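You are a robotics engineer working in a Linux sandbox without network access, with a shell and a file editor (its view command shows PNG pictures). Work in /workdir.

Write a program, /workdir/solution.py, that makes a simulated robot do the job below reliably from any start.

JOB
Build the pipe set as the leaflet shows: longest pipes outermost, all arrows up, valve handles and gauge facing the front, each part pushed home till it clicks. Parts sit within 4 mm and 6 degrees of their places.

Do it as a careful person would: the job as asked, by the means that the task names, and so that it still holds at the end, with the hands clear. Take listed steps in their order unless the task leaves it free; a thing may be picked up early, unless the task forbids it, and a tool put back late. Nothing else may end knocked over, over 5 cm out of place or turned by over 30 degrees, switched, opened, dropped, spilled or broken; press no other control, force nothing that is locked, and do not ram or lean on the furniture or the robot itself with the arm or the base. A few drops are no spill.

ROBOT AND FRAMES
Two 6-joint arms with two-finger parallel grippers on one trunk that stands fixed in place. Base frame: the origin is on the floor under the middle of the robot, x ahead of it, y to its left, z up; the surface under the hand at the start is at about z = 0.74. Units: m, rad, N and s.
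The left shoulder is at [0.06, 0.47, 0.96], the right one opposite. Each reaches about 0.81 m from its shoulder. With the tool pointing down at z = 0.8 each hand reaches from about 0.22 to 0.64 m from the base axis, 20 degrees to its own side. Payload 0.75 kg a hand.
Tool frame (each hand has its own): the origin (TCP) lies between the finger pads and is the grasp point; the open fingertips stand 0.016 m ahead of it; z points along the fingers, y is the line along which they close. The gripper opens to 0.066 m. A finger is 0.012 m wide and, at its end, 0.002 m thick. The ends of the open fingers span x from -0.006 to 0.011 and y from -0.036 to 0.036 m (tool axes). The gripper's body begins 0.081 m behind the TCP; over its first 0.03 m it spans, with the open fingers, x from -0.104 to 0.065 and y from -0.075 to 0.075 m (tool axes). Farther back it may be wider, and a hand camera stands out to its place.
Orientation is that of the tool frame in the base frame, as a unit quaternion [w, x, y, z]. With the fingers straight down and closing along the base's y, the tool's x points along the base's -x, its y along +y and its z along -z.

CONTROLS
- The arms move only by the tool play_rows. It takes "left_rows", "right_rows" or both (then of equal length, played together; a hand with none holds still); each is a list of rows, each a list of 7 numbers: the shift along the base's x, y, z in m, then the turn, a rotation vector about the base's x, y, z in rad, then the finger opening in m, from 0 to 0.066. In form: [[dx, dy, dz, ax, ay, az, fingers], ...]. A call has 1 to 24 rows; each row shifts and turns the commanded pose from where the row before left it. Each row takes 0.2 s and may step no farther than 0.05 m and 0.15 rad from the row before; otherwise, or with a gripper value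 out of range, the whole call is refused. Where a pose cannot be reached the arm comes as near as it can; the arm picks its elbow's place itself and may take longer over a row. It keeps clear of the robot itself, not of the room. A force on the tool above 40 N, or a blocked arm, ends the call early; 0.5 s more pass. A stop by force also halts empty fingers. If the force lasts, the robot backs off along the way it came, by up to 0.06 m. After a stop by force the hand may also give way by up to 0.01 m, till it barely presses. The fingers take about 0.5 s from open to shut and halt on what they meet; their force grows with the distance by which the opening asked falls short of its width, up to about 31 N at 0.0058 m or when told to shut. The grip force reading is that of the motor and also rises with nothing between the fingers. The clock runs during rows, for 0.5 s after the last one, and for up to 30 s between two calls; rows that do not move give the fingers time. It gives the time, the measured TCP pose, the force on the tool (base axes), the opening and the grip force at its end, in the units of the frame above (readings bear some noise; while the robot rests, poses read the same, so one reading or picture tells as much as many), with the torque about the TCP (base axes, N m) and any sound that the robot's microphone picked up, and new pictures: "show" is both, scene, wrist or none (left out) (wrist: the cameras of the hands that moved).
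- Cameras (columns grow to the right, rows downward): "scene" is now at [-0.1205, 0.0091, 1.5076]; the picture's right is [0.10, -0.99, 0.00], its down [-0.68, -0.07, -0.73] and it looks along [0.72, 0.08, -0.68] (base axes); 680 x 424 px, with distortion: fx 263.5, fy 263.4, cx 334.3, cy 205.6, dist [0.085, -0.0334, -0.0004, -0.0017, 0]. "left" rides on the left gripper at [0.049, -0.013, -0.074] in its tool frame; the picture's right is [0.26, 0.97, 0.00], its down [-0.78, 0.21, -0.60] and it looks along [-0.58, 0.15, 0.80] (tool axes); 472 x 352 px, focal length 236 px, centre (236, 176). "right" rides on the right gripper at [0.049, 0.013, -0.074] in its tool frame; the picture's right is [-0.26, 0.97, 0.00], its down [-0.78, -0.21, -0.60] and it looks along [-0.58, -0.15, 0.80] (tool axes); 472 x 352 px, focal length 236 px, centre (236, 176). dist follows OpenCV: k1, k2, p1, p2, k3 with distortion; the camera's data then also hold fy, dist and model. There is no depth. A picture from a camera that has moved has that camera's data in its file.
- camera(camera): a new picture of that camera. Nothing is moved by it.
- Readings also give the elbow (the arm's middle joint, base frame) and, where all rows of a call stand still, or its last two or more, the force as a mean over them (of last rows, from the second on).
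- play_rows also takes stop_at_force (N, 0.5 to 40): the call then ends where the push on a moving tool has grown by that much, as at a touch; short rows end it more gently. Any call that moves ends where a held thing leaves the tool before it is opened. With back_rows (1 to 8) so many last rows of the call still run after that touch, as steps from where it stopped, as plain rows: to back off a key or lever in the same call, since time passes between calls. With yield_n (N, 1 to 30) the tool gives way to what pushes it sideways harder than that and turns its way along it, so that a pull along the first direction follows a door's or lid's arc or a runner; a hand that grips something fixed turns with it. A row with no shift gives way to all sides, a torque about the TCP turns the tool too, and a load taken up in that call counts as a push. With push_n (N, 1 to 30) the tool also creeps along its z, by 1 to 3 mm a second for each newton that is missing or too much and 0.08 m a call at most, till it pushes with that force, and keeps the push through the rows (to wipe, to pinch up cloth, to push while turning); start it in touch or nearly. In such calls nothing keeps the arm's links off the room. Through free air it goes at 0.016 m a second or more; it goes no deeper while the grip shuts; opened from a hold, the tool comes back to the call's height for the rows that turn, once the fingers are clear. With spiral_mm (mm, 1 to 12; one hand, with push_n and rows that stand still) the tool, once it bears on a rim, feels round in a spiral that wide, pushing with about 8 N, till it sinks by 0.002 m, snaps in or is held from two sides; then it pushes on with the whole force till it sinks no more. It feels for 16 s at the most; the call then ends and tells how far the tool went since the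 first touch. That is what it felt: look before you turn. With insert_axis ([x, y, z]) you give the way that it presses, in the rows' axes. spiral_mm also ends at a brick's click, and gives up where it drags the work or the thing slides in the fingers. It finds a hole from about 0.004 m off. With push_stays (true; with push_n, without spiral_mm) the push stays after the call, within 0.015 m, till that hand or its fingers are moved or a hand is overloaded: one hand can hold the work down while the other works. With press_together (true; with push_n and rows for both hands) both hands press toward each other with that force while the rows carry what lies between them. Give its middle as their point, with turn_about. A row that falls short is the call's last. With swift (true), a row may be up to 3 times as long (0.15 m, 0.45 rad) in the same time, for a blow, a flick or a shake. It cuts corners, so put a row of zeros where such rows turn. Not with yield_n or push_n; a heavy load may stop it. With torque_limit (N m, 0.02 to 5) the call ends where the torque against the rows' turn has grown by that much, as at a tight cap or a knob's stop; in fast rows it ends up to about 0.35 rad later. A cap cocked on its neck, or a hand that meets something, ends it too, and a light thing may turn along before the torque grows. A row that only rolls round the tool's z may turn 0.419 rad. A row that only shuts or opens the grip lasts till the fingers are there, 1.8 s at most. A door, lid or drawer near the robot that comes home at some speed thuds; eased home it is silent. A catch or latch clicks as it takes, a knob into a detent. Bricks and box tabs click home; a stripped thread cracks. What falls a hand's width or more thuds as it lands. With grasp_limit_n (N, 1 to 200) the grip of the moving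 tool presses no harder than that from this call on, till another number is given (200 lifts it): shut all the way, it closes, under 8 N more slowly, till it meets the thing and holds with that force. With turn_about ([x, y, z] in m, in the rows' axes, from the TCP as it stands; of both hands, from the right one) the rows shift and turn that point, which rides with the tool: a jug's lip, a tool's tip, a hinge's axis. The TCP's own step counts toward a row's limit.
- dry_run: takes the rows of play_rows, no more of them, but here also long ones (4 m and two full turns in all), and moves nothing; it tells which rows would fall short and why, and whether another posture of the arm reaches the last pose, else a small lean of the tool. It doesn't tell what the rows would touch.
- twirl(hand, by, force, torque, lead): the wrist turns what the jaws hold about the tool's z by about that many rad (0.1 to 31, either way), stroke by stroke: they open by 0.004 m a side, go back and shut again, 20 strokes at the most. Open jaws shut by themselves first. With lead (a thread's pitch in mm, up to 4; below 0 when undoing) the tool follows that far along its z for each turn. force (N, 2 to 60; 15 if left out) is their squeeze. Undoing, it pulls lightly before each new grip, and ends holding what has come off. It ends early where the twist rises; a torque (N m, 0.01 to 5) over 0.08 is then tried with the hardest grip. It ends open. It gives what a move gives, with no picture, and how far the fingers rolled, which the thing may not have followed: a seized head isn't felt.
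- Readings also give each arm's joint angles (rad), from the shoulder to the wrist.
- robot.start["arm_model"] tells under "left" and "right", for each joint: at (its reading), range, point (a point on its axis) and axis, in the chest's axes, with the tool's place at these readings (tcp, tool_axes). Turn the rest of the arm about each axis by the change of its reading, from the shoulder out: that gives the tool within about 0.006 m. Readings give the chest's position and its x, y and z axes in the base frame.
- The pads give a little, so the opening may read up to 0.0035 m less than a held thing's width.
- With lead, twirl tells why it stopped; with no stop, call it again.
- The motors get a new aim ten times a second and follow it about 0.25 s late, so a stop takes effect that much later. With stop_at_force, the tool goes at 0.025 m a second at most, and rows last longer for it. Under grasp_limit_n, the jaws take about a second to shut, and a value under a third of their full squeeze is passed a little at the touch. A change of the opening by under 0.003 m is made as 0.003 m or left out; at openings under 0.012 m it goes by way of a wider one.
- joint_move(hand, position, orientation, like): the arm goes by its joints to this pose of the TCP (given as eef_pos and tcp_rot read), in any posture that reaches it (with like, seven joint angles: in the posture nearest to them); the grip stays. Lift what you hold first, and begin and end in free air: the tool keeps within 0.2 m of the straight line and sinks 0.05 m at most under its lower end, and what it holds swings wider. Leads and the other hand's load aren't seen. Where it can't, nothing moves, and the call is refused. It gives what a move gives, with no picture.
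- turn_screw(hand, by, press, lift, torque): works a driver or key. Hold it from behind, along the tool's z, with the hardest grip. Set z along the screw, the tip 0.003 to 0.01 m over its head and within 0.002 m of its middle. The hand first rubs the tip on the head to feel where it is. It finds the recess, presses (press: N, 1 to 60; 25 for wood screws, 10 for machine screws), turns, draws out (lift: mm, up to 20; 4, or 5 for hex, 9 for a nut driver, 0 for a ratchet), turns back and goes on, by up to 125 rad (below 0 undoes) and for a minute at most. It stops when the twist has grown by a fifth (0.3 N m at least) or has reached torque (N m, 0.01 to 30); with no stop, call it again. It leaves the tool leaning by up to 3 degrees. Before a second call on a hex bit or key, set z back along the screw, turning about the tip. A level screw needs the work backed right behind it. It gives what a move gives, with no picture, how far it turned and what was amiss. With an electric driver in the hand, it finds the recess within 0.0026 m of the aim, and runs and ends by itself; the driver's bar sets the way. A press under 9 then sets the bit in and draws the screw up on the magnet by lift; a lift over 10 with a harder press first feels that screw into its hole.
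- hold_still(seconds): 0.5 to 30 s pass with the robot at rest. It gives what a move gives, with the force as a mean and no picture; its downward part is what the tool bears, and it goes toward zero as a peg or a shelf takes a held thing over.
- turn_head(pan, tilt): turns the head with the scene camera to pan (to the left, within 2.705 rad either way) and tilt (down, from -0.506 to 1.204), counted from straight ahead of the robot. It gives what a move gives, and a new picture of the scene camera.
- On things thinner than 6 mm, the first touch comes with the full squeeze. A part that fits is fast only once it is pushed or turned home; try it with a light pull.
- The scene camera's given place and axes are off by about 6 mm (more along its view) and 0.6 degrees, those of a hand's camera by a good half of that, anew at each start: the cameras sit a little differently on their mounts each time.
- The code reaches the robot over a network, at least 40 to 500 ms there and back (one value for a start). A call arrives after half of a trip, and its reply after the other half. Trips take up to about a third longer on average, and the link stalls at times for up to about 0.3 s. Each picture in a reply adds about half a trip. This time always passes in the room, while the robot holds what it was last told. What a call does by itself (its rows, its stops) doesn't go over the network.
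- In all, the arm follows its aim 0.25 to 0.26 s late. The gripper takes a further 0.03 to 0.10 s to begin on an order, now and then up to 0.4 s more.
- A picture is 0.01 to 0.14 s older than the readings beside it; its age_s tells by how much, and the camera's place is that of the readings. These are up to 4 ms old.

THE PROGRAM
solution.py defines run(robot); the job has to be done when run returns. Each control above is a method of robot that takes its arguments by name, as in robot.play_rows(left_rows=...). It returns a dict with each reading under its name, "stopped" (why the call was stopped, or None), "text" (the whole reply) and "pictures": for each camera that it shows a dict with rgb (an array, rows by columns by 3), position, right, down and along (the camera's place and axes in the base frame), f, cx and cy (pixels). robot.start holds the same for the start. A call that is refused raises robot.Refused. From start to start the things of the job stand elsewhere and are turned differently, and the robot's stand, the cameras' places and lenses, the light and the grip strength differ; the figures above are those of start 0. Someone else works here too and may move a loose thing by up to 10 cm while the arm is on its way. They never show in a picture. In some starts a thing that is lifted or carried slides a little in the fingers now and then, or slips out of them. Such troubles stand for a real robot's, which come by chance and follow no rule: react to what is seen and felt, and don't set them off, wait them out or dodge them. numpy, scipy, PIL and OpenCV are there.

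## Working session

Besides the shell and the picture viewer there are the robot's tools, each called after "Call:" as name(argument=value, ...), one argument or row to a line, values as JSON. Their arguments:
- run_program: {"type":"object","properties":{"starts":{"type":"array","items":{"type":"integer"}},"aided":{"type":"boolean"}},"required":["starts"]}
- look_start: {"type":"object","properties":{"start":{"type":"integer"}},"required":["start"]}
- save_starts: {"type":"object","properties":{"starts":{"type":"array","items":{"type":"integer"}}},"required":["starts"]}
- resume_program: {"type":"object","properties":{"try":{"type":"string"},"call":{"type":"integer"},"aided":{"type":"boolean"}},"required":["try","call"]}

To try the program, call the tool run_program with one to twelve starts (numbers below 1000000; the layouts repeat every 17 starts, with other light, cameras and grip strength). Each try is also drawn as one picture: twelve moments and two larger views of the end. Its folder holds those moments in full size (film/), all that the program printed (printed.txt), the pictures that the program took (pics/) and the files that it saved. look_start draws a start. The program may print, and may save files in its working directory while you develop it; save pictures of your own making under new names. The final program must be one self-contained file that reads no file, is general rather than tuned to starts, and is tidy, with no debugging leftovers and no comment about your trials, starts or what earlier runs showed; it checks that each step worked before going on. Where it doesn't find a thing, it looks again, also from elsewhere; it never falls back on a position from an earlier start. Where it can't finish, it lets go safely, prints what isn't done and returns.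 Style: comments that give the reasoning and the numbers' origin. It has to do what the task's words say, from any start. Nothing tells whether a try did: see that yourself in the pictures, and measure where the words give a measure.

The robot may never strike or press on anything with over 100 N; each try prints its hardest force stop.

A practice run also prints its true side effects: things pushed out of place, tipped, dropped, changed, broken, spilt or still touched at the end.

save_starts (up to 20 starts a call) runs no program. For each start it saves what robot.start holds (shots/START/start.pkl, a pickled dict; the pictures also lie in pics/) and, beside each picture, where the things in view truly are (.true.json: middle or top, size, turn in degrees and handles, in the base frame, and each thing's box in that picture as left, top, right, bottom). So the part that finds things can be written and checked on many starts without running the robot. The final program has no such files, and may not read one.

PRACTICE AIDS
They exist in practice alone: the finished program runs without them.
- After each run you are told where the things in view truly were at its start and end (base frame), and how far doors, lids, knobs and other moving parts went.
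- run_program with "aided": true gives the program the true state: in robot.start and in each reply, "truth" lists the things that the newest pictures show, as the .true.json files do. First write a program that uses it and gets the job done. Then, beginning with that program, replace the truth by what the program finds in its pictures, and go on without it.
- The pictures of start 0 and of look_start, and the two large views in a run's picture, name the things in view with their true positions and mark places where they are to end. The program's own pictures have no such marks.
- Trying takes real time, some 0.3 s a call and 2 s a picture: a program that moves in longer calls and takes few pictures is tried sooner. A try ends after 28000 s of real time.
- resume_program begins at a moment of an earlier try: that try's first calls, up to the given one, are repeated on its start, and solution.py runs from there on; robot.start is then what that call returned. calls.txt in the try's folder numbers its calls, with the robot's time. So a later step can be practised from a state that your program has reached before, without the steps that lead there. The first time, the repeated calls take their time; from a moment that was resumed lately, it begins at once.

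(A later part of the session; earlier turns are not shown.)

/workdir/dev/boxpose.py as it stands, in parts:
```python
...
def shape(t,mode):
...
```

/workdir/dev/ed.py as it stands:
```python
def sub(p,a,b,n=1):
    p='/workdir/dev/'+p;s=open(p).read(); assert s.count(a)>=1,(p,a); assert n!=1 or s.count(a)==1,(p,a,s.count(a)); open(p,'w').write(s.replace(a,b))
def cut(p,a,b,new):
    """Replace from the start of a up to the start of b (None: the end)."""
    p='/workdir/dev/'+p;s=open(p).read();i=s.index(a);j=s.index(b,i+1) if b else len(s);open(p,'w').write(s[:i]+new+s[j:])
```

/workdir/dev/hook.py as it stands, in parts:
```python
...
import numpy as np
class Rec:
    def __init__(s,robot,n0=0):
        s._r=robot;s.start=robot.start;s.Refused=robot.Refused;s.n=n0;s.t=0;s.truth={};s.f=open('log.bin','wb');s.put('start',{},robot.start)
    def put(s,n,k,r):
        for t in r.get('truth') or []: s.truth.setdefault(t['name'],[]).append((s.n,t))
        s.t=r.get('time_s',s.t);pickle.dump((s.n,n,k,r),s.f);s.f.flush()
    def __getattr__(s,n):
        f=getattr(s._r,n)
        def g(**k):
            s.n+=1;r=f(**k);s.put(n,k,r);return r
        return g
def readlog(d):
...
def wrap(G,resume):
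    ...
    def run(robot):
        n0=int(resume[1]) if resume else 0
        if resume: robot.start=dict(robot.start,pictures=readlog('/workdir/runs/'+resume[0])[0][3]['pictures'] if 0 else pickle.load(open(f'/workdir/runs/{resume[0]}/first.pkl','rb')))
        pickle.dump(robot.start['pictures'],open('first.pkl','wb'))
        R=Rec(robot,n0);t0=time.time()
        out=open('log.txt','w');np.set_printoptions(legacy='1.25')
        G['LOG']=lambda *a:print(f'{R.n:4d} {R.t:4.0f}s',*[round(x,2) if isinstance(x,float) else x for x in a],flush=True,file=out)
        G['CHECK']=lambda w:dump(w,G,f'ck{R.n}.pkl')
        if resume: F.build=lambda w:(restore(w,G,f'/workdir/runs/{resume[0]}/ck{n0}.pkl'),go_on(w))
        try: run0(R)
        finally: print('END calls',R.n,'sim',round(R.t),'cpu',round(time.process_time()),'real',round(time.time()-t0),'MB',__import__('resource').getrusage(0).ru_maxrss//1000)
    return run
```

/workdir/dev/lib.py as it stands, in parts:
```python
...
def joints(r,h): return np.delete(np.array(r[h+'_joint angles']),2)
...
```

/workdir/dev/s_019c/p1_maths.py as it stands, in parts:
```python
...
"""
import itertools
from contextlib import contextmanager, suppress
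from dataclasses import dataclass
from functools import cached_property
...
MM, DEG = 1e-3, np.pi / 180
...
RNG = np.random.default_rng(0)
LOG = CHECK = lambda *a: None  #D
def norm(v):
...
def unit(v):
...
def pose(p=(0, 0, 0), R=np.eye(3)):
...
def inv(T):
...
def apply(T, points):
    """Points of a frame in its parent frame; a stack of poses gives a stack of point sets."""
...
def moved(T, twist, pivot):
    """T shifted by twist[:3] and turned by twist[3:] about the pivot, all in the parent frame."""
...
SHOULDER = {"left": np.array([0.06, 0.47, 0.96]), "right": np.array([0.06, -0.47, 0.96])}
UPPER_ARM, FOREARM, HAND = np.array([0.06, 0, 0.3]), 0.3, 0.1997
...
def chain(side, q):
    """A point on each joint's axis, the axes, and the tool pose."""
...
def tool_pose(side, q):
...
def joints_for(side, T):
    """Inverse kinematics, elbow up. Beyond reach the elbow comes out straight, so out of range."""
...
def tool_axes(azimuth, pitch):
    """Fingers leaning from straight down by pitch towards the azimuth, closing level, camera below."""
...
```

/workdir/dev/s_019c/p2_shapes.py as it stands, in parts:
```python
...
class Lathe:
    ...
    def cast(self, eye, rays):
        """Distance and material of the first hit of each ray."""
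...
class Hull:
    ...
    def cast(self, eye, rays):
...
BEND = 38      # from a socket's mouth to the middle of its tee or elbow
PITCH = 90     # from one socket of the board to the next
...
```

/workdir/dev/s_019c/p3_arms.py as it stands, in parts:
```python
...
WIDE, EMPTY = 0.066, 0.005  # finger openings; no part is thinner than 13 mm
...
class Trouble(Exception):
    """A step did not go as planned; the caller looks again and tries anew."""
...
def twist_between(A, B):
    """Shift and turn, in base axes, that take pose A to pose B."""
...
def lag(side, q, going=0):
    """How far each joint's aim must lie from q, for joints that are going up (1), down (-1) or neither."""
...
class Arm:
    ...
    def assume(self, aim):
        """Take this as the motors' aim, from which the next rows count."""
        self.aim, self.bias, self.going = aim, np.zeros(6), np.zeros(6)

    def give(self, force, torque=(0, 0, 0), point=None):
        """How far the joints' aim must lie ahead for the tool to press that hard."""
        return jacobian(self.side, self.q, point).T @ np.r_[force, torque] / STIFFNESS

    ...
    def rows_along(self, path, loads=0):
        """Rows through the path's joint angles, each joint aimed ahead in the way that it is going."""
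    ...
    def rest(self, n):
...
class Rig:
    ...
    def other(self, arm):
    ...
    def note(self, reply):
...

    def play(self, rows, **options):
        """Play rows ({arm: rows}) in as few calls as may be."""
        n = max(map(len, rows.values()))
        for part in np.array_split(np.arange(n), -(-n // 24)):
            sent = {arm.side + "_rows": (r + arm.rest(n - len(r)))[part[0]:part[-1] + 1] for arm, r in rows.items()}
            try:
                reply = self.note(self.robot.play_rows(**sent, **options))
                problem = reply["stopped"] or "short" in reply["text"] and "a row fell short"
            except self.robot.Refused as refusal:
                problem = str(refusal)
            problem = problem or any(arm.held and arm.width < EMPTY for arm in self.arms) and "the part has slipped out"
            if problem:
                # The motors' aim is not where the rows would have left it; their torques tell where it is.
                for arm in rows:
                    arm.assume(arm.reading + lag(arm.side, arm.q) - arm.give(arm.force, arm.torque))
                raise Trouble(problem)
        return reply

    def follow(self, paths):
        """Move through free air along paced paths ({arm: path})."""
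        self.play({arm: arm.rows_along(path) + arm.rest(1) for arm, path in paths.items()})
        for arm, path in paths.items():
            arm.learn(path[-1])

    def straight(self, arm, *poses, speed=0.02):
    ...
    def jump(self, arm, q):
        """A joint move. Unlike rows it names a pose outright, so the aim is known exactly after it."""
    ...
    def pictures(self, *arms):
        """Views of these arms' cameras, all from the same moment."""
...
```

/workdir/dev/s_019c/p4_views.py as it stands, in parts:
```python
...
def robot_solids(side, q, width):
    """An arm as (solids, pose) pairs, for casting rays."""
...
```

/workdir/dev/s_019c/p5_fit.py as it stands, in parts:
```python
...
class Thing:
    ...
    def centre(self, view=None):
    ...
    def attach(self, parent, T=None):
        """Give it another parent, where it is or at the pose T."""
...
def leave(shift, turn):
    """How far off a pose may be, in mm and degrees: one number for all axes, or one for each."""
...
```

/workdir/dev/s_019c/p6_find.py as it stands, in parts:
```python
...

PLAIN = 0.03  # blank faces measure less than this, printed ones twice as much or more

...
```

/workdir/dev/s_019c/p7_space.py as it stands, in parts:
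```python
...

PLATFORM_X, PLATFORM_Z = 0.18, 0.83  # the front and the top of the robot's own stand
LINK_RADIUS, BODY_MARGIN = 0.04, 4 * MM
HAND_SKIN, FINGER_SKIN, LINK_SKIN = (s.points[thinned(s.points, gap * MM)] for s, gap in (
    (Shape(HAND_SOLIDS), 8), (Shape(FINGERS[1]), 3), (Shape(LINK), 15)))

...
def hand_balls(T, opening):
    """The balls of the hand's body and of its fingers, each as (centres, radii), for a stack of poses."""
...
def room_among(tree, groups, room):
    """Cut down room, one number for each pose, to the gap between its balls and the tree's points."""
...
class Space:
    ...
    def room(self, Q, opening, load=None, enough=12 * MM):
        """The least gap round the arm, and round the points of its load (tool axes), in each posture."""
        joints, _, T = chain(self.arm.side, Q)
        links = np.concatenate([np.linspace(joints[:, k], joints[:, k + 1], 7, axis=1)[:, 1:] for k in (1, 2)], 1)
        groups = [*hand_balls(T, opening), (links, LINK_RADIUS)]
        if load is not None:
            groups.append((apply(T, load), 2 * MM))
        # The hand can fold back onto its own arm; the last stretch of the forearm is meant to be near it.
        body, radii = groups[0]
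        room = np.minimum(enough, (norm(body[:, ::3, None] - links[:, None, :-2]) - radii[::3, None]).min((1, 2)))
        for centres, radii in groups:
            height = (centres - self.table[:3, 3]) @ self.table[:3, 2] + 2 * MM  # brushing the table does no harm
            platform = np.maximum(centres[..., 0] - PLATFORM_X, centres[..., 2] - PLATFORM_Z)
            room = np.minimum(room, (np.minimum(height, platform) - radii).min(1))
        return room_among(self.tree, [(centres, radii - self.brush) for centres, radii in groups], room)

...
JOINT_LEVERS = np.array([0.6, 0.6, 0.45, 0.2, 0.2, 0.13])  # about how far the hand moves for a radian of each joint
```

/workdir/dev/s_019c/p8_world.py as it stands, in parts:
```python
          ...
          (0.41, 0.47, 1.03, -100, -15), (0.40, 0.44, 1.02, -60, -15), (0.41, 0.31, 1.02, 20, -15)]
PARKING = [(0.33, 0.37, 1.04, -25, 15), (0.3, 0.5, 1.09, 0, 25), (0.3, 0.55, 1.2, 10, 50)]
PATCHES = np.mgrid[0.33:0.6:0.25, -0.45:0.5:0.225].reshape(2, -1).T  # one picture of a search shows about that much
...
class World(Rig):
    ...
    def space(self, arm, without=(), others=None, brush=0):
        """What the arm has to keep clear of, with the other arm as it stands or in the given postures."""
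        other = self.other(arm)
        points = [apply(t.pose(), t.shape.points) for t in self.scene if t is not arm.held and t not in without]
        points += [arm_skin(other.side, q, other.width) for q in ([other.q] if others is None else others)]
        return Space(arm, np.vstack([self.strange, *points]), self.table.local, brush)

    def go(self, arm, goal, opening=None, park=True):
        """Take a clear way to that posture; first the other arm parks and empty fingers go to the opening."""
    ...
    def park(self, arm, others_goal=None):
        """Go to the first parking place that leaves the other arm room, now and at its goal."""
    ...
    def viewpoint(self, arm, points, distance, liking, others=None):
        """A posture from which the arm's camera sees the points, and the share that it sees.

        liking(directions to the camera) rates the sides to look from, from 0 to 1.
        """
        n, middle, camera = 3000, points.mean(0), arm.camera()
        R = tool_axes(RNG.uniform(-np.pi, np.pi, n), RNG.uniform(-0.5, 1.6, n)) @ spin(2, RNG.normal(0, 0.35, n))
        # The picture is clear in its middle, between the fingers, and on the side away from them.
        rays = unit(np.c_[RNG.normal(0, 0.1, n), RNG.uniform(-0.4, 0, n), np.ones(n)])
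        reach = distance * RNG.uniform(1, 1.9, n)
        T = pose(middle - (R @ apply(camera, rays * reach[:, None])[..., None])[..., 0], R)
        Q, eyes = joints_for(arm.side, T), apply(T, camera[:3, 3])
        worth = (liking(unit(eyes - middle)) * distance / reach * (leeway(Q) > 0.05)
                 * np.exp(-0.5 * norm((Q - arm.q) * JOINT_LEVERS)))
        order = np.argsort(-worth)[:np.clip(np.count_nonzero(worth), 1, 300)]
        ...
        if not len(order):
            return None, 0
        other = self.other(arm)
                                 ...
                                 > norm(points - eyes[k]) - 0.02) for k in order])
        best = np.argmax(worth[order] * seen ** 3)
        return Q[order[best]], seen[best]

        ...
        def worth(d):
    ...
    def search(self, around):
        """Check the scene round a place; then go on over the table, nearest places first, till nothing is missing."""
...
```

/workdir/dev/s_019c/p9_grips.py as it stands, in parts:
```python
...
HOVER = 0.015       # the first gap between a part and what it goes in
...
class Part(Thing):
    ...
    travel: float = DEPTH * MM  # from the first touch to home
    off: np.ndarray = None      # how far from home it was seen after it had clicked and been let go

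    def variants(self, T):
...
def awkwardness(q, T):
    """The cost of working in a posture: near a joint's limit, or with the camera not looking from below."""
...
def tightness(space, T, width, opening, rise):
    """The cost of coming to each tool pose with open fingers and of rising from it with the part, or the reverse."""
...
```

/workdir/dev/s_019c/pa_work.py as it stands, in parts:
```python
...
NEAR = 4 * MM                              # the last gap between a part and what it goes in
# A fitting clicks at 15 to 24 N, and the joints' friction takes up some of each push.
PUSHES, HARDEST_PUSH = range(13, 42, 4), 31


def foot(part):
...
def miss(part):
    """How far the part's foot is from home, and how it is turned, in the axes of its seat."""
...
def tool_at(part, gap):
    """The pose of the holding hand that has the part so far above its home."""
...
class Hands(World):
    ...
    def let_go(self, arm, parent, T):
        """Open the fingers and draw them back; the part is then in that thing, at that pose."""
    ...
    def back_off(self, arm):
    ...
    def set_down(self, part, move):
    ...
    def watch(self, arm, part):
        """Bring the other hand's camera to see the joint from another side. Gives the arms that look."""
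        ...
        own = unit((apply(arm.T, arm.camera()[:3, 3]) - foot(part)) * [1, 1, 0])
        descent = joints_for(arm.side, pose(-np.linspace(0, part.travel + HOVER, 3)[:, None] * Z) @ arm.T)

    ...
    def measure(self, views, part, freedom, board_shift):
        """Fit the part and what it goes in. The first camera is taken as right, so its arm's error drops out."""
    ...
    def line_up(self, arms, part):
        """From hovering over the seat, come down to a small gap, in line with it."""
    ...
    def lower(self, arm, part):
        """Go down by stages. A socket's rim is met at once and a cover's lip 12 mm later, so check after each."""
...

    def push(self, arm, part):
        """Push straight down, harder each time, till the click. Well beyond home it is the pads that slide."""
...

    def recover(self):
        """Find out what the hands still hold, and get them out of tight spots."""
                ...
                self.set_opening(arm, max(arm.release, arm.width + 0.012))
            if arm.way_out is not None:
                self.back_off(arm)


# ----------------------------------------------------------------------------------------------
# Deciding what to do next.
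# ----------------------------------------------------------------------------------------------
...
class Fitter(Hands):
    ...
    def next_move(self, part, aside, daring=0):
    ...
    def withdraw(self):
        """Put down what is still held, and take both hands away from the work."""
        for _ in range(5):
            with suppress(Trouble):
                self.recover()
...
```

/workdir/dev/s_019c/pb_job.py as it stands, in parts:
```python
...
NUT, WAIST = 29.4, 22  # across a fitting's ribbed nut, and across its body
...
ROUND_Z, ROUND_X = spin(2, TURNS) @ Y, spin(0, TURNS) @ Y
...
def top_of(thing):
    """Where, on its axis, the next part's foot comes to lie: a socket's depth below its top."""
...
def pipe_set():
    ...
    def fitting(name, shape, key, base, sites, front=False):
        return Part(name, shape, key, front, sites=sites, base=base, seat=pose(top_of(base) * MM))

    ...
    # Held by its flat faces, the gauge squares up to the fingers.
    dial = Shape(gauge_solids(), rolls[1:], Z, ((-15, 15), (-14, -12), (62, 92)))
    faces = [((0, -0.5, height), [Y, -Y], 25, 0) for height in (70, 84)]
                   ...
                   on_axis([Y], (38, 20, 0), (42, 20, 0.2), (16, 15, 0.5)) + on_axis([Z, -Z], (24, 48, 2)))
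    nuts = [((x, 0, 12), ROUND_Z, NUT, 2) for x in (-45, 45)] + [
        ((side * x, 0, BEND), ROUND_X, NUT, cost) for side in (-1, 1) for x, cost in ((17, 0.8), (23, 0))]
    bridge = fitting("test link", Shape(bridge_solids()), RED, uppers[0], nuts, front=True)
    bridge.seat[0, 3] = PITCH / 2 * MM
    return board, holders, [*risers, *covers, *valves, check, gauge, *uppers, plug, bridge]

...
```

```bash
cd /workdir && python3 - <<'E'
import cv2,numpy as np,sys
sys.path.insert(0,'dev');import hook
ims=[cv2.imread(f'shots/{k}/pics/000_scene.png') for k in (16,9,14,6)]
cv2.imwrite('v/a.png',np.vstack([np.hstack(ims[:2]),np.hstack(ims[2:])]))
L=hook.readlog('runs/019_start26')
for x in L[381:391]: print(x[0],x[1],x[3]['right_elbow'],x[3]['right_eef_pos'],x[3]['right_joint angles'],[l for l in x[3]['text'].split('\n') if 'leant' in l or 'reach' in l or 'stopped' in l])
E
```

```text
381 play_rows [0.174, -0.5321, 1.2371] [0.2837, -0.409, 0.8387] [-0.494, 0.243, 0.0, 2.613, 1.129, 1.089, -2.412] []
382 play_rows [0.056, -0.47, 1.2661] [0.1896, -0.365, 0.9113] [-0.045, -0.208, 0.0, 2.562, 0.604, 1.363, -1.054] []
383 play_rows [0.05, -0.4721, 1.2661] [0.1504, -0.3714, 0.9008] [0.206, -0.23, 0.0, 2.569, 0.41, 1.374, -0.552] ["right hand out of reach, approached as far as the arm can: row 5 (row 5: the arm would meet the robot's body; short by 0.007 m and 0.105 rad)"]
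384 play_rows [0.0251, -0.476, 1.264] [0.2812, -0.4082, 0.9284] [0.157, -0.312, 0.0, 2.36, 0.15, 1.114, -1.89] []
385 play_rows [0.0251, -0.476, 1.264] [0.2814, -0.4082, 0.9286] [0.157, -0.312, 0.0, 2.358, 0.15, 1.114, -1.89] []
386 play_rows [0.0941, -0.45, 1.263] [0.2951, -0.3569, 0.917] [0.522, -0.066, 0.0, 2.164, -0.099, 1.239, 0.572] []
387 play_rows [0.1359, -0.3901, 1.245] [0.2998, -0.2974, 0.9066] [0.812, 0.171, 0.0, 1.967, -0.283, 1.398, 2.702] []
388 play_rows [0.1359, -0.3901, 1.245] [0.2999, -0.2972, 0.9066] [0.812, 0.171, 0.0, 1.965, -0.284, 1.4, 2.702] []
389 play_rows [0.0029, -0.576, 1.2412] [0.1828, -0.3707, 0.9336] [1.079, -0.599, 0.0, 2.573, -0.33, 1.241, 0.92] ['the right upper arm leant on something, up to 53 N', 'stopped in row 22 (right hand): the force on the tool passed its limit at 40 N (the readings are from after the stop); the commanded pose is now the measured one']
390 play_rows [0.013, -0.5007, 1.2611] [0.2626, -0.3504, 0.9311] [0.579, -0.379, 0.0, 2.403, -0.065, 1.011, 1.07] ['the right upper arm leant on something, up to 16 N']
```

View /workdir/v/a.png

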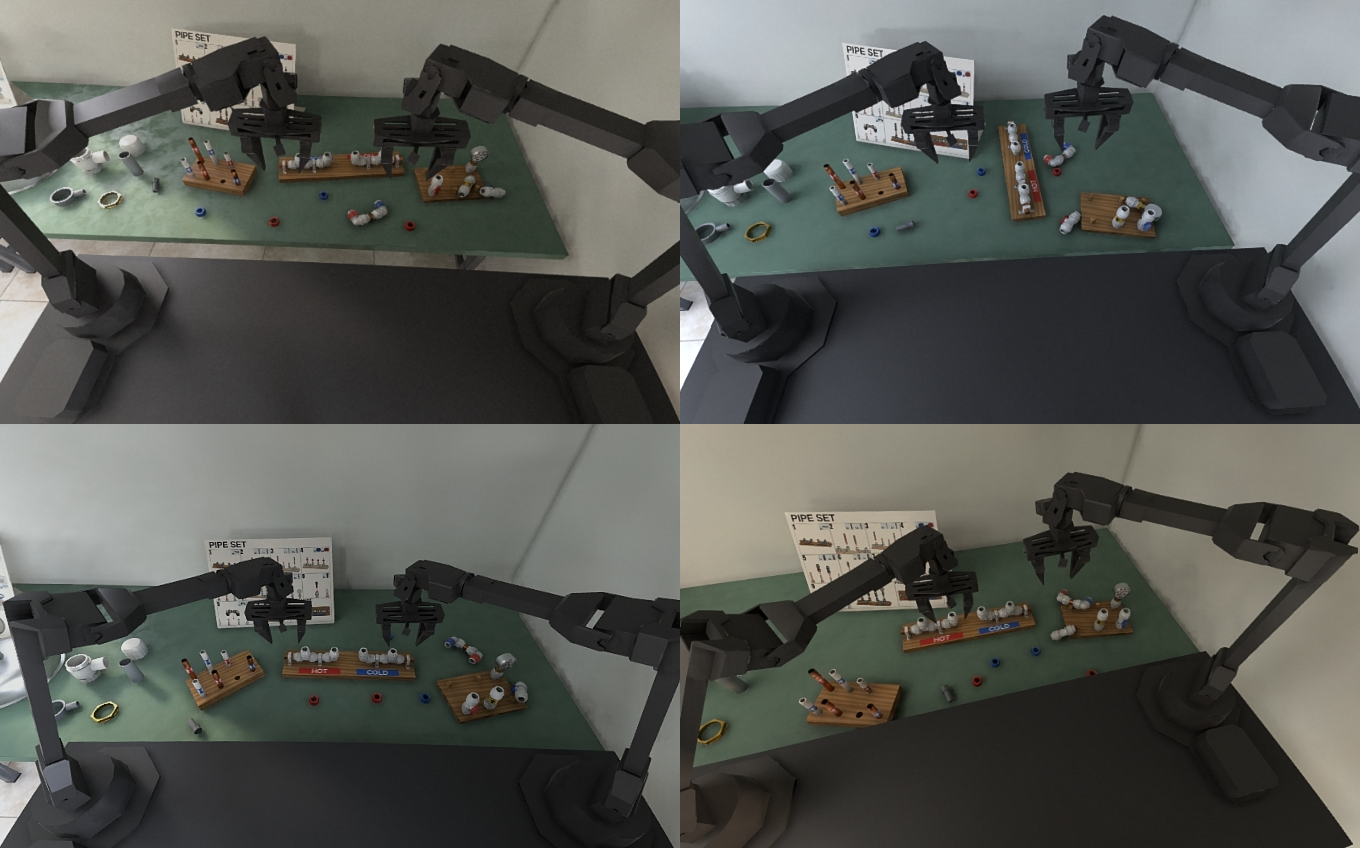

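```bash
cd /workdir/dev && python3 - <<'E'
from ed import sub,cut
# 1
sub('s/p6_find.py','PLAIN = 0.03  # blank faces measure less than this, printed ones twice as much or more','PLAIN = 0.05  # blank faces measure up to 0.03, printed ones 0.07 or more')
sub('s/pb_job.py','((-15, 15), (-14, -12), (62, 92))','((-12, 12), (-14, -12), (65, 89))')
# 2
cut('s/p8_world.py','        other = self.other(arm)\n        solids = [(t.shape','        best = np.argmax(worth[order]','''        other, things = self.other(arm), [(t.shape.solids, t.pose()) for t in self.scene]

        def share(k):
            """A point counts as seen if it is a little within or behind a thing, but not behind a hand."""
            rays, far = unit(points - eyes[k]), norm(points - eyes[k])
            hands = robot_solids(other.side, other.q, other.width) + robot_solids(arm.side, Q[k], WIDE)
            return np.mean((cast(eyes[k], rays, things)[0] > far - 0.02) & (cast(eyes[k], rays, hands)[0] > far))

        seen = np.array([share(k) for k in order])
''')
sub('s/pa_work.py','descent = joints_for(arm.side, pose(-np.linspace(0, part.travel + HOVER, 3)[:, None] * Z) @ arm.T)',
 '''# A hard push aims 3 cm beyond home, and the robot refuses an aim that is in the other arm.
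        descent = joints_for(arm.side, pose(-np.linspace(0, part.travel + HOVER + 0.03, 4)[:, None] * Z) @ arm.T)''')
# 3
sub('s/p7_space.py',"PLATFORM_X, PLATFORM_Z = 0.18, 0.83  # the front and the top of the robot's own stand\n",
"""PLATFORM_X, PLATFORM_Z = 0.18, 0.83  # the front and the top of the robot's own stand
COLUMN_RADIUS, COLUMN_Z = 0.1, 1.0   # the foot of each arm on it
UNSEEN_X, UNSEEN_Y = 0.3, 0.605      # the survey does not look beside the robot, where a wall may stand
""")
cut('s/p7_space.py','        joints, _, T = chain(self.arm.side, Q)','        return room_among(self.tree','''        joints, axes, T = chain(self.arm.side, Q)
        links = np.concatenate([np.linspace(joints[:, k], joints[:, k + 1], 7, axis=1)[:, 1:] for k in (1, 2)], 1)
        bend = joints[:, 2] - UPPER_ARM[0] * unit(np.cross(axes[:, 1], joints[:, 2] - joints[:, 1]))  # behind the elbow
        hand = hand_balls(T, opening) + ([] if load is None else [(apply(T, load), 2 * MM)])
        groups = [*hand, (links, LINK_RADIUS), (bend[:, None], LINK_CORE)]
        # The hand can fold back onto its own arm; the last stretch of the forearm is meant to be near it.
        body, radii = hand[0]
        gaps = [norm(body[:, ::3, None] - links[:, None, :-2]).min(2) - radii[::3] - LINK_CORE]
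        for centres, radii in hand:
            off_axis = norm((centres - SHOULDER[self.arm.side])[..., :2])
            gaps.append(np.maximum(off_axis - COLUMN_RADIUS, centres[..., 2] - COLUMN_Z) - radii)
        for centres, radii in groups:
            x, y, z = np.moveaxis(centres, -1, 0)
            height = (centres - self.table[:3, 3]) @ self.table[:3, 2] + 2 * MM  # brushing the table does no harm
            gaps += [gap - radii for gap in (height, np.maximum(x - PLATFORM_X, z - PLATFORM_Z),
                                             np.maximum(x - UNSEEN_X, UNSEEN_Y - abs(y)))]
        room = np.minimum(enough, np.hstack(gaps).min(1))
''')
sub('s/p7_space.py','LINK_RADIUS, BODY_MARGIN = 0.04, 4 * MM','LINK_RADIUS, LINK_CORE = 0.04, 0.025  # round an arm with its motors, and round its bare tubes\nBODY_MARGIN = 4 * MM')
sub('s/p8_world.py','(0.3, 0.5, 1.09, 0, 25), (0.3, 0.55, 1.2, 10, 50)','(0.3, 0.45, 1.09, 0, 25), (0.3, 0.46, 1.2, 0, 50)')
# 4
sub('s/p1_maths.py','import itertools\n','import itertools\nimport re\n')
cut('s/p3_arms.py','    def play(self, rows, **options):','    def follow(self, paths):','''    def play(self, rows, **options):
        """Play rows ({arm: rows}) in as few calls as may be."""
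        n = max(map(len, rows.values()))
        rows = {arm: its + arm.rest(n - len(its)) for arm, its in rows.items()}
        for part in np.array_split(np.arange(n), -(-n // 24)):
            begin, end, stopped = part[0], part[-1] + 1, None
            try:
                sent = {arm.side + "_rows": its[begin:end] for arm, its in rows.items()}
                reply = self.note(self.robot.play_rows(**sent, **options))
                stopped, short = reply["stopped"], re.search(r"row (\\d+).*short by", reply["text"])
                problem, end = ("a row fell short", begin + int(short[1])) if short else (stopped, end)
            except self.robot.Refused as refusal:
                problem, end = str(refusal), begin
            if any(arm.held and arm.width < EMPTY for arm in self.arms):
                problem = "the part has slipped out"
            if problem:
                for arm, its in rows.items():
                    arm.break_off(its[end:], stopped)
                raise Trouble(problem)
        return reply

''')
sub('s/p3_arms.py','''    def give(self, force''','''    def break_off(self, unplayed, stopped):
        """Work out roughly where the aim is: at the last row that was played or, after a stop, where the torques tell."""
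        T = tool_pose(self.side, self.aim)
        for row in np.array(unplayed)[::-1]:
            T = moved(T, -row[:6], T[:3, 3])
        self.aim, self.adrift = joints_for(self.side, T), True
        if stopped:
            self.aim = self.reading + lag(self.side, self.q) - self.give(self.force, self.torque)

    def give(self, force''')
sub('s/p3_arms.py','''        self.aim, self.bias, self.going = aim, np.zeros(6), np.zeros(6)
''','''        self.aim, self.bias, self.going = aim, np.zeros(6), np.zeros(6)
        self.adrift = False  # whether the aim has been lost track of
''')
sub('s/pa_work.py','''            if arm.way_out is not None:
                self.back_off(arm)
''','''            if arm.way_out is not None:
                self.back_off(arm)
            if arm.adrift:
                self.jump(arm, arm.q)
                LOG('    resync', arm.side, (arm.aim - arm.reading - lag(arm.side, arm.q)) * 1e3)  #D
''')
# link: held by its red end
sub('s/pb_job.py','''    nuts = [((x, 0, 12), ROUND_Z, NUT, 2) for x in (-45, 45)] + [
        ((side * x, 0, BEND), ROUND_X, NUT, cost) for side in (-1, 1) for x, cost in ((17, 0.8), (23, 0))]
''','''    # It is the red end of the link that clicks, and of a push on the blue half that end gets little.
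    nuts = [((side * x, 0, z), lines, NUT, cost + 2 * (side > 0)) for side in (-1, 1)
            for x, z, lines, cost in ((23, BEND, ROUND_X, 0), (17, BEND, ROUND_X, 0.8), (45, 12, ROUND_Z, 2))]
''')
sub('s/pb_job.py','''        return Part(name, shape, key, front, sites=sites, base=base, seat=pose(top_of(base) * MM))''',
'''        return Part(name, shape, key, front, sites=sites, base=base, seat=pose(top_of(base) * MM), crown=2 * shape.centre * Z)''')
sub('s/pb_job.py','''    bridge.seat[0, 3] = PITCH / 2 * MM
''','''    bridge.seat[0, 3], bridge.crown[0] = PITCH / 2 * MM, -25 * MM
''')
sub('s/p9_grips.py','''    off: np.ndarray = None ''','''    crown: np.ndarray = None    # where on its top the fingertips can press it home
    off: np.ndarray = None ''')
cut('s/pa_work.py','    def push(self, arm, part):','    def recover(self):','''    def push(self, arm, home, point):
        """Push down on a point, harder each time, till the click. Well beyond home it is the pads that slide.

        Tells whether something bore the push.
        """
        q, borne = joints_for(arm.side, home), 0
        for force in PUSHES:
            if self.clicked or norm(arm.force) > HARDEST_PUSH or arm.T[2, 3] < home[2, 3] - 5 * MM:
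                break
            self.play({arm: arm.rows_along([q] * 3, arm.give(-force * Z, point=point))})
            borne = max(borne, arm.force[2])
            LOG('    push', force, twist_between(home, arm.T) / leave(1, 1), arm.force)  #D
        return borne > PUSHES[0]

    def press(self, arm, part):
        """Push a part home with the fingertips on its top, which takes more than the pads' friction does."""
        crown, n = apply(part.pose(), part.crown), 1500
        R = tool_axes(RNG.uniform(-np.pi, np.pi, n), RNG.uniform(0, 1.2, n))
        T = pose(crown - R @ FINGERTIP, R)
        Q = joints_for(arm.side, T)
        costs = awkwardness(Q, T) + norm((Q - arm.q) * JOINT_LEVERS)
        some, fingers = np.argsort(costs)[:200], np.full(200, PRESSING_OPENING)
        costs = costs[some] + tightness(self.space(arm, [part], []), T[some], fingers, fingers, np.full(200, 2 * HOVER))
        if np.isfinite(costs.min()):
            touch = T[some[costs.argmin()]]
            LOG('    press', costs.min(), joints_for(arm.side, touch))  #D
            self.go(arm, joints_for(arm.side, pose(2 * HOVER * Z) @ touch), PRESSING_OPENING)
            arm.way_out = arm.T
            self.straight(arm, pose(NEAR * Z) @ touch, speed=0.01)
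            self.push(arm, touch, crown)
            self.back_off(arm)

    def seat(self, part, move):
        arm, part.local = move.arm, inv(move.grip)
        self.go(arm, joints_for(arm.side, tool_at(part, part.travel + HOVER)))
        arms = self.watch(arm, part)
        arm.way_out = arm.T
        self.line_up(arms, part)
        self.clicked = False
        try:
            self.lower(arm, part)
            borne = self.push(arm, tool_at(part, 0), foot(part))
            if not borne or part.crown is None:
                raise Trouble("the %s did not click" % part.name)
        except Trouble:
            if not self.clicked:  # once it has clicked it is fast, and pulling at it would lift the board
                raise
        try:
            self.let_go(arm, part.base, part.base.pose() @ part.seat)
            self.measure(self.pictures(*arms), part, leave([1, 1, 3], [2, 2, 4]), 3)
            part.off = miss(part)
            LOG('    check', miss(part) / leave(1, 1))  #D
            if not self.clicked:
                self.press(arm, part)
        finally:
            if not self.clicked:
                part.attach(self.table)
        if not self.clicked:
            raise Trouble("the %s did not click" % part.name)

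''')
sub('s/pa_work.py','''PUSHES, HARDEST_PUSH = range(13, 42, 4), 31
''','''PUSHES, HARDEST_PUSH = range(13, 54, 4), 31
FINGERTIP = np.array([8, 0, 16]) * MM  # the lowest corner of leaning fingers
PRESSING_OPENING = 13 * MM             # too wide for the tips to wedge in a bore, narrow enough for the plug's head
''')
E
grep -n "def back_off" -A4 s/pa_work.py; python3 build.py
```

```text
89:    def back_off(self, arm):
90-        goal, arm.way_out = arm.way_out, None
91-        self.straight(arm, goal, speed=0.015)
92-
93-    def look_in_hand(self, arm):
2459 lines
```

```bash
cd /workdir/dev && python3 - <<'E'
from ed import sub,cut
cut('s/pa_work.py','        for _ in range(5):\n            with suppress',None,'''        for arm in 4 * self.arms:  # a round that finds nothing left to do moves nothing
            with suppress(Trouble):
                self.recover()
                if arm.held:
                    self.set_down(arm.held, self.next_move(arm.held, aside=True))
                self.park(arm)
''')
E
python3 build.py; cat t16.py
```

```text
2457 lines
from t15 import *
def loadf(k):
    L=pickle.load(open(f'/workdir/runs/{RUNS[k]}/log.pkl','rb'))
    w=Fitter(Fake(L[0][2]));P,w.table.local,w.strange,E=pickle.load(open(f'/workdir/dev/cache/found{k}.pkl','rb'))
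    P=P[:3]+[P[i] for i in (3,4,5,6,9,10,11,12,13,14,15,16,7,8,17,18)]
    for s,p in zip(w.things,P): s.attach(w.table,p)
    return w
def fake(w,full):
    def advance(_,p,aside=False):
        t=time.process_time();s=''
        while not aside and (nb:=w.in_the_way(p)): advance(0,nb,True)
        try:
          for _ in range(8):
            m=w.next_move(p,aside,0);arm=m.arm;T=m.place@m.grip;op=m.opening
            q=joints_for(arm.side,T);sp=w.space(arm,[p],[]);g=apply(m.grip,[.003,0,.004])*1000
            s+=f" | {m.cost:.1f} {arm.side[0]} {m.kind} th{np.degrees(np.arctan2(-T[2,0],-T[2,2])):.0f} lw{leeway(q):.2f} rm{sp.room(q[None],op)[0]*1000:.0f}"+(f" h{g[2]:.0f}" if m.kind in('pick','take_over') else '')
            for a in w.arms: a.held=None
            if m.kind in('pick','take_over'):
                arm.reading=q-arm.errors[:6];p.attach(arm,m.place);arm.held=p;arm.release=op;arm.width=m.width-.002
            else:
                p.attach(w.table,m.place)
                if m.kind=='seat' or aside: break
        except Trouble as e: s+=' FAIL '+str(e)
        for a in w.arms: a.held=None
        if not aside: p.parent=p.base;p.local=p.seat
        if full or aside or s.count('|')>3 or 'FAIL' in s or 'rm-' in s or time.process_time()-t>15: print(f'  {"ASIDE "*aside}{p.name[-16:]:16s} {time.process_time()-t:.0f}s',s,flush=True)
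        return True
    w.advance=advance;w.slide_board=lambda g:w.board.attach(w.table,g)
if __name__=='__main__':
  G=None;sol.LOG=lambda *a:print(*[round(x,2) if isinstance(x,float) else x for x in a]);np.set_printoptions(precision=1)
  for k in map(int,sys.argv[1:]):
    w=loadf(k);print('start',k,flush=True);fake(w,len(sys.argv)==2)
    if G:
        for p,g in zip(w.parts,G): p.__dict__['grips']=g
    else:
        t=time.process_time();G=[p.grips for p in w.parts];print([g.T.shape[:2] for g in G],time.process_time()-t)
    t=time.process_time();[w.freedom(p,1,1) for p in w.parts];w.persist(w.place_board);w.sort_out();print('  room',round(time.process_time()-t))
    for p in w.parts: w.advance(0,p)
    print('  cpu',round(time.process_time()-t))
```

```bash
cd /workdir/dev && export OMP_NUM_THREADS=1 OPENBLAS_NUM_THREADS=1; (python3 t16.py 16 14 6 0 1 2 3 4 5 > /tmp/a.txt 2>&1 &  python3 t16.py 7 8 9 10 11 12 13 15 > /tmp/b.txt 2>&1; wait); cat /tmp/a.txt /tmp/b.txt | cut -c1-210 | grep -v '^\[' | grep -v '  room'
```

```text
start 16
  aped copper pipe 4s  | 10.1 l pick th15 lw0.55 rm4 h15 | 8.1 l set_down th15 lw0.48 rm4 | 2.9 r pick th45 lw0.42 rm3 h13 | 0.9 r seat th45 lw0.27 rm10
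  cpu 44
start 14
  ASIDE gauge            1s  | 0.3 r pick th45 lw0.50 rm12 h84 | 0.1 r set_down th45 lw0.68 rm12
  cpu 51
start 6
  cpu 52
start 0
  cpu 46
start 1
    brush 2.0
  ASIDE gauge            1s  | 0.6 r pick th29 lw0.40 rm12 h84 | 0.3 r set_down th30 lw0.67 rm12
  cpu 63
start 2
  ASIDE long copper pipe 0s  | 3.5 l pick th30 lw0.24 rm4 h14 | 1.2 l set_down th30 lw0.58 rm4
  ASIDE blanking plug    1s  | 2.7 l pick th34 lw0.37 rm5 h35 | 1.1 l set_down th30 lw0.57 rm4
  cpu 59
start 3
  ASIDE test link        1s  | 3.1 r pick th15 lw0.33 rm5 h38 | 0.5 r set_down th15 lw0.54 rm11
  ong plastic pipe 3s  | 10.7 l pick th45 lw0.14 rm3 h13 | 7.3 l set_down th45 lw0.46 rm3 | 2.9 r pick th45 lw0.28 rm3 h13 | 0.7 r seat th45 lw0.51 rm10
  cpu 55
start 4
    brush 2.0
  cpu 51
start 5
  cpu 44
start 7
  cpu 50
start 8
  board ['collet cover on the long copper pipe'] 0.63 [3.  3.3 3.5 3.6] [-21.4   5.6   0.   -0.   -0.    8.6] 0.63 []
  ASIDE long copper pipe 0s  | 4.2 l pick th30 lw0.10 rm4 h14 | 1.2 l set_down th30 lw0.52 rm4
  cpu 59
start 9
  board [] 0.76 [0.9 0.9 1.  1.1] [-87.4  -3.9  -0.    0.    0.   -4.9] 0.68 []
  ong plastic pipe 2s  | 10.5 l pick th45 lw0.29 rm3 h13 | 7.5 l set_down th45 lw0.48 rm3 | 3.2 r pick th45 lw0.23 rm3 h13 | 0.8 r seat th45 lw0.30 rm10
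  cpu 61
start 10
  board ['collet cover on the red taped copper pipe'] 0.6 [3.1 3.1 3.1 3.2] [-5.3 -6.1  0.  -0.  -0.  -1.1] 0.6 []
  board ['collet cover on the red taped copper pipe'] 0.6 [3. 3. 3. 3.] [0. 0. 0. 0. 0. 0.] 0.6 []
    brush 2.0
  cpu 69
start 11
  cpu 54
start 12
  cpu 50
start 13
  board [] 0.83 [1.4 1.4 1.4 1.4] [-136.8  -82.7   -0.     0.     0.    11.7] 0.67 []
  aped copper pipe 4s  | 10.2 l pick th15 lw0.40 rm4 h15 | 7.5 l set_down th15 lw0.34 rm4 | 2.8 r pick th45 lw0.38 rm3 h13 | 0.8 r seat th45 lw0.34 rm10
  aped copper pipe 4s  | 10.3 l pick th30 lw0.26 rm4 h14 | 7.3 l set_down th30 lw0.37 rm4 | 2.8 r pick th45 lw0.33 rm3 h13 | 0.7 r seat th45 lw0.58 rm6
    brush 2.0
    brush 2.0
  cpu 54
start 15
  cpu 53
```

```bash
cd /workdir/dev && python3 - <<'E'
from ed import sub
sub('hook.py',"        try: run0(R)\n","""        mode=MODES[int(abs(robot.start['left_eef_pos'][0])*1e4)%len(MODES)];print('MODE',mode) if mode else 0
        if mode=='press':
            push=F.push
            F.push=lambda w,arm,home,point:True if arm.held and arm.held.crown is not None else push(w,arm,home,point)
        if mode=='drop':
            follow=F.follow;rng=np.random.default_rng(int(abs(robot.start['left_eef_pos'][1])*1e4))
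            def f(w,paths):
                for arm,path in paths.items():
                    if arm.held and not arm.held.flat and len(path)>14 and arm.way_out is None and rng.uniform()<0.15:
                        follow(w,{arm:path[:max(3,int(len(path)*rng.uniform(0,.8)))]});G['LOG']('FORCED DROP',arm.held.name,arm.held.centre()*1e3);print('FORCED DROP',arm.held.name)
                        w.note(R.play_rows(**{arm.side+'_rows':[[0]*6+[min(.066,arm.width+.012)]]*2+[[0]*7]*3}));w.play({arm:arm.rest(1)})
                follow(w,paths)
            F.follow=f
        try: run0(R)
""")
sub('hook.py','class Rec:',"MODES=['press','drop','']\nclass Rec:")
E
python3 build.py try
```

```text
2457 lines
```

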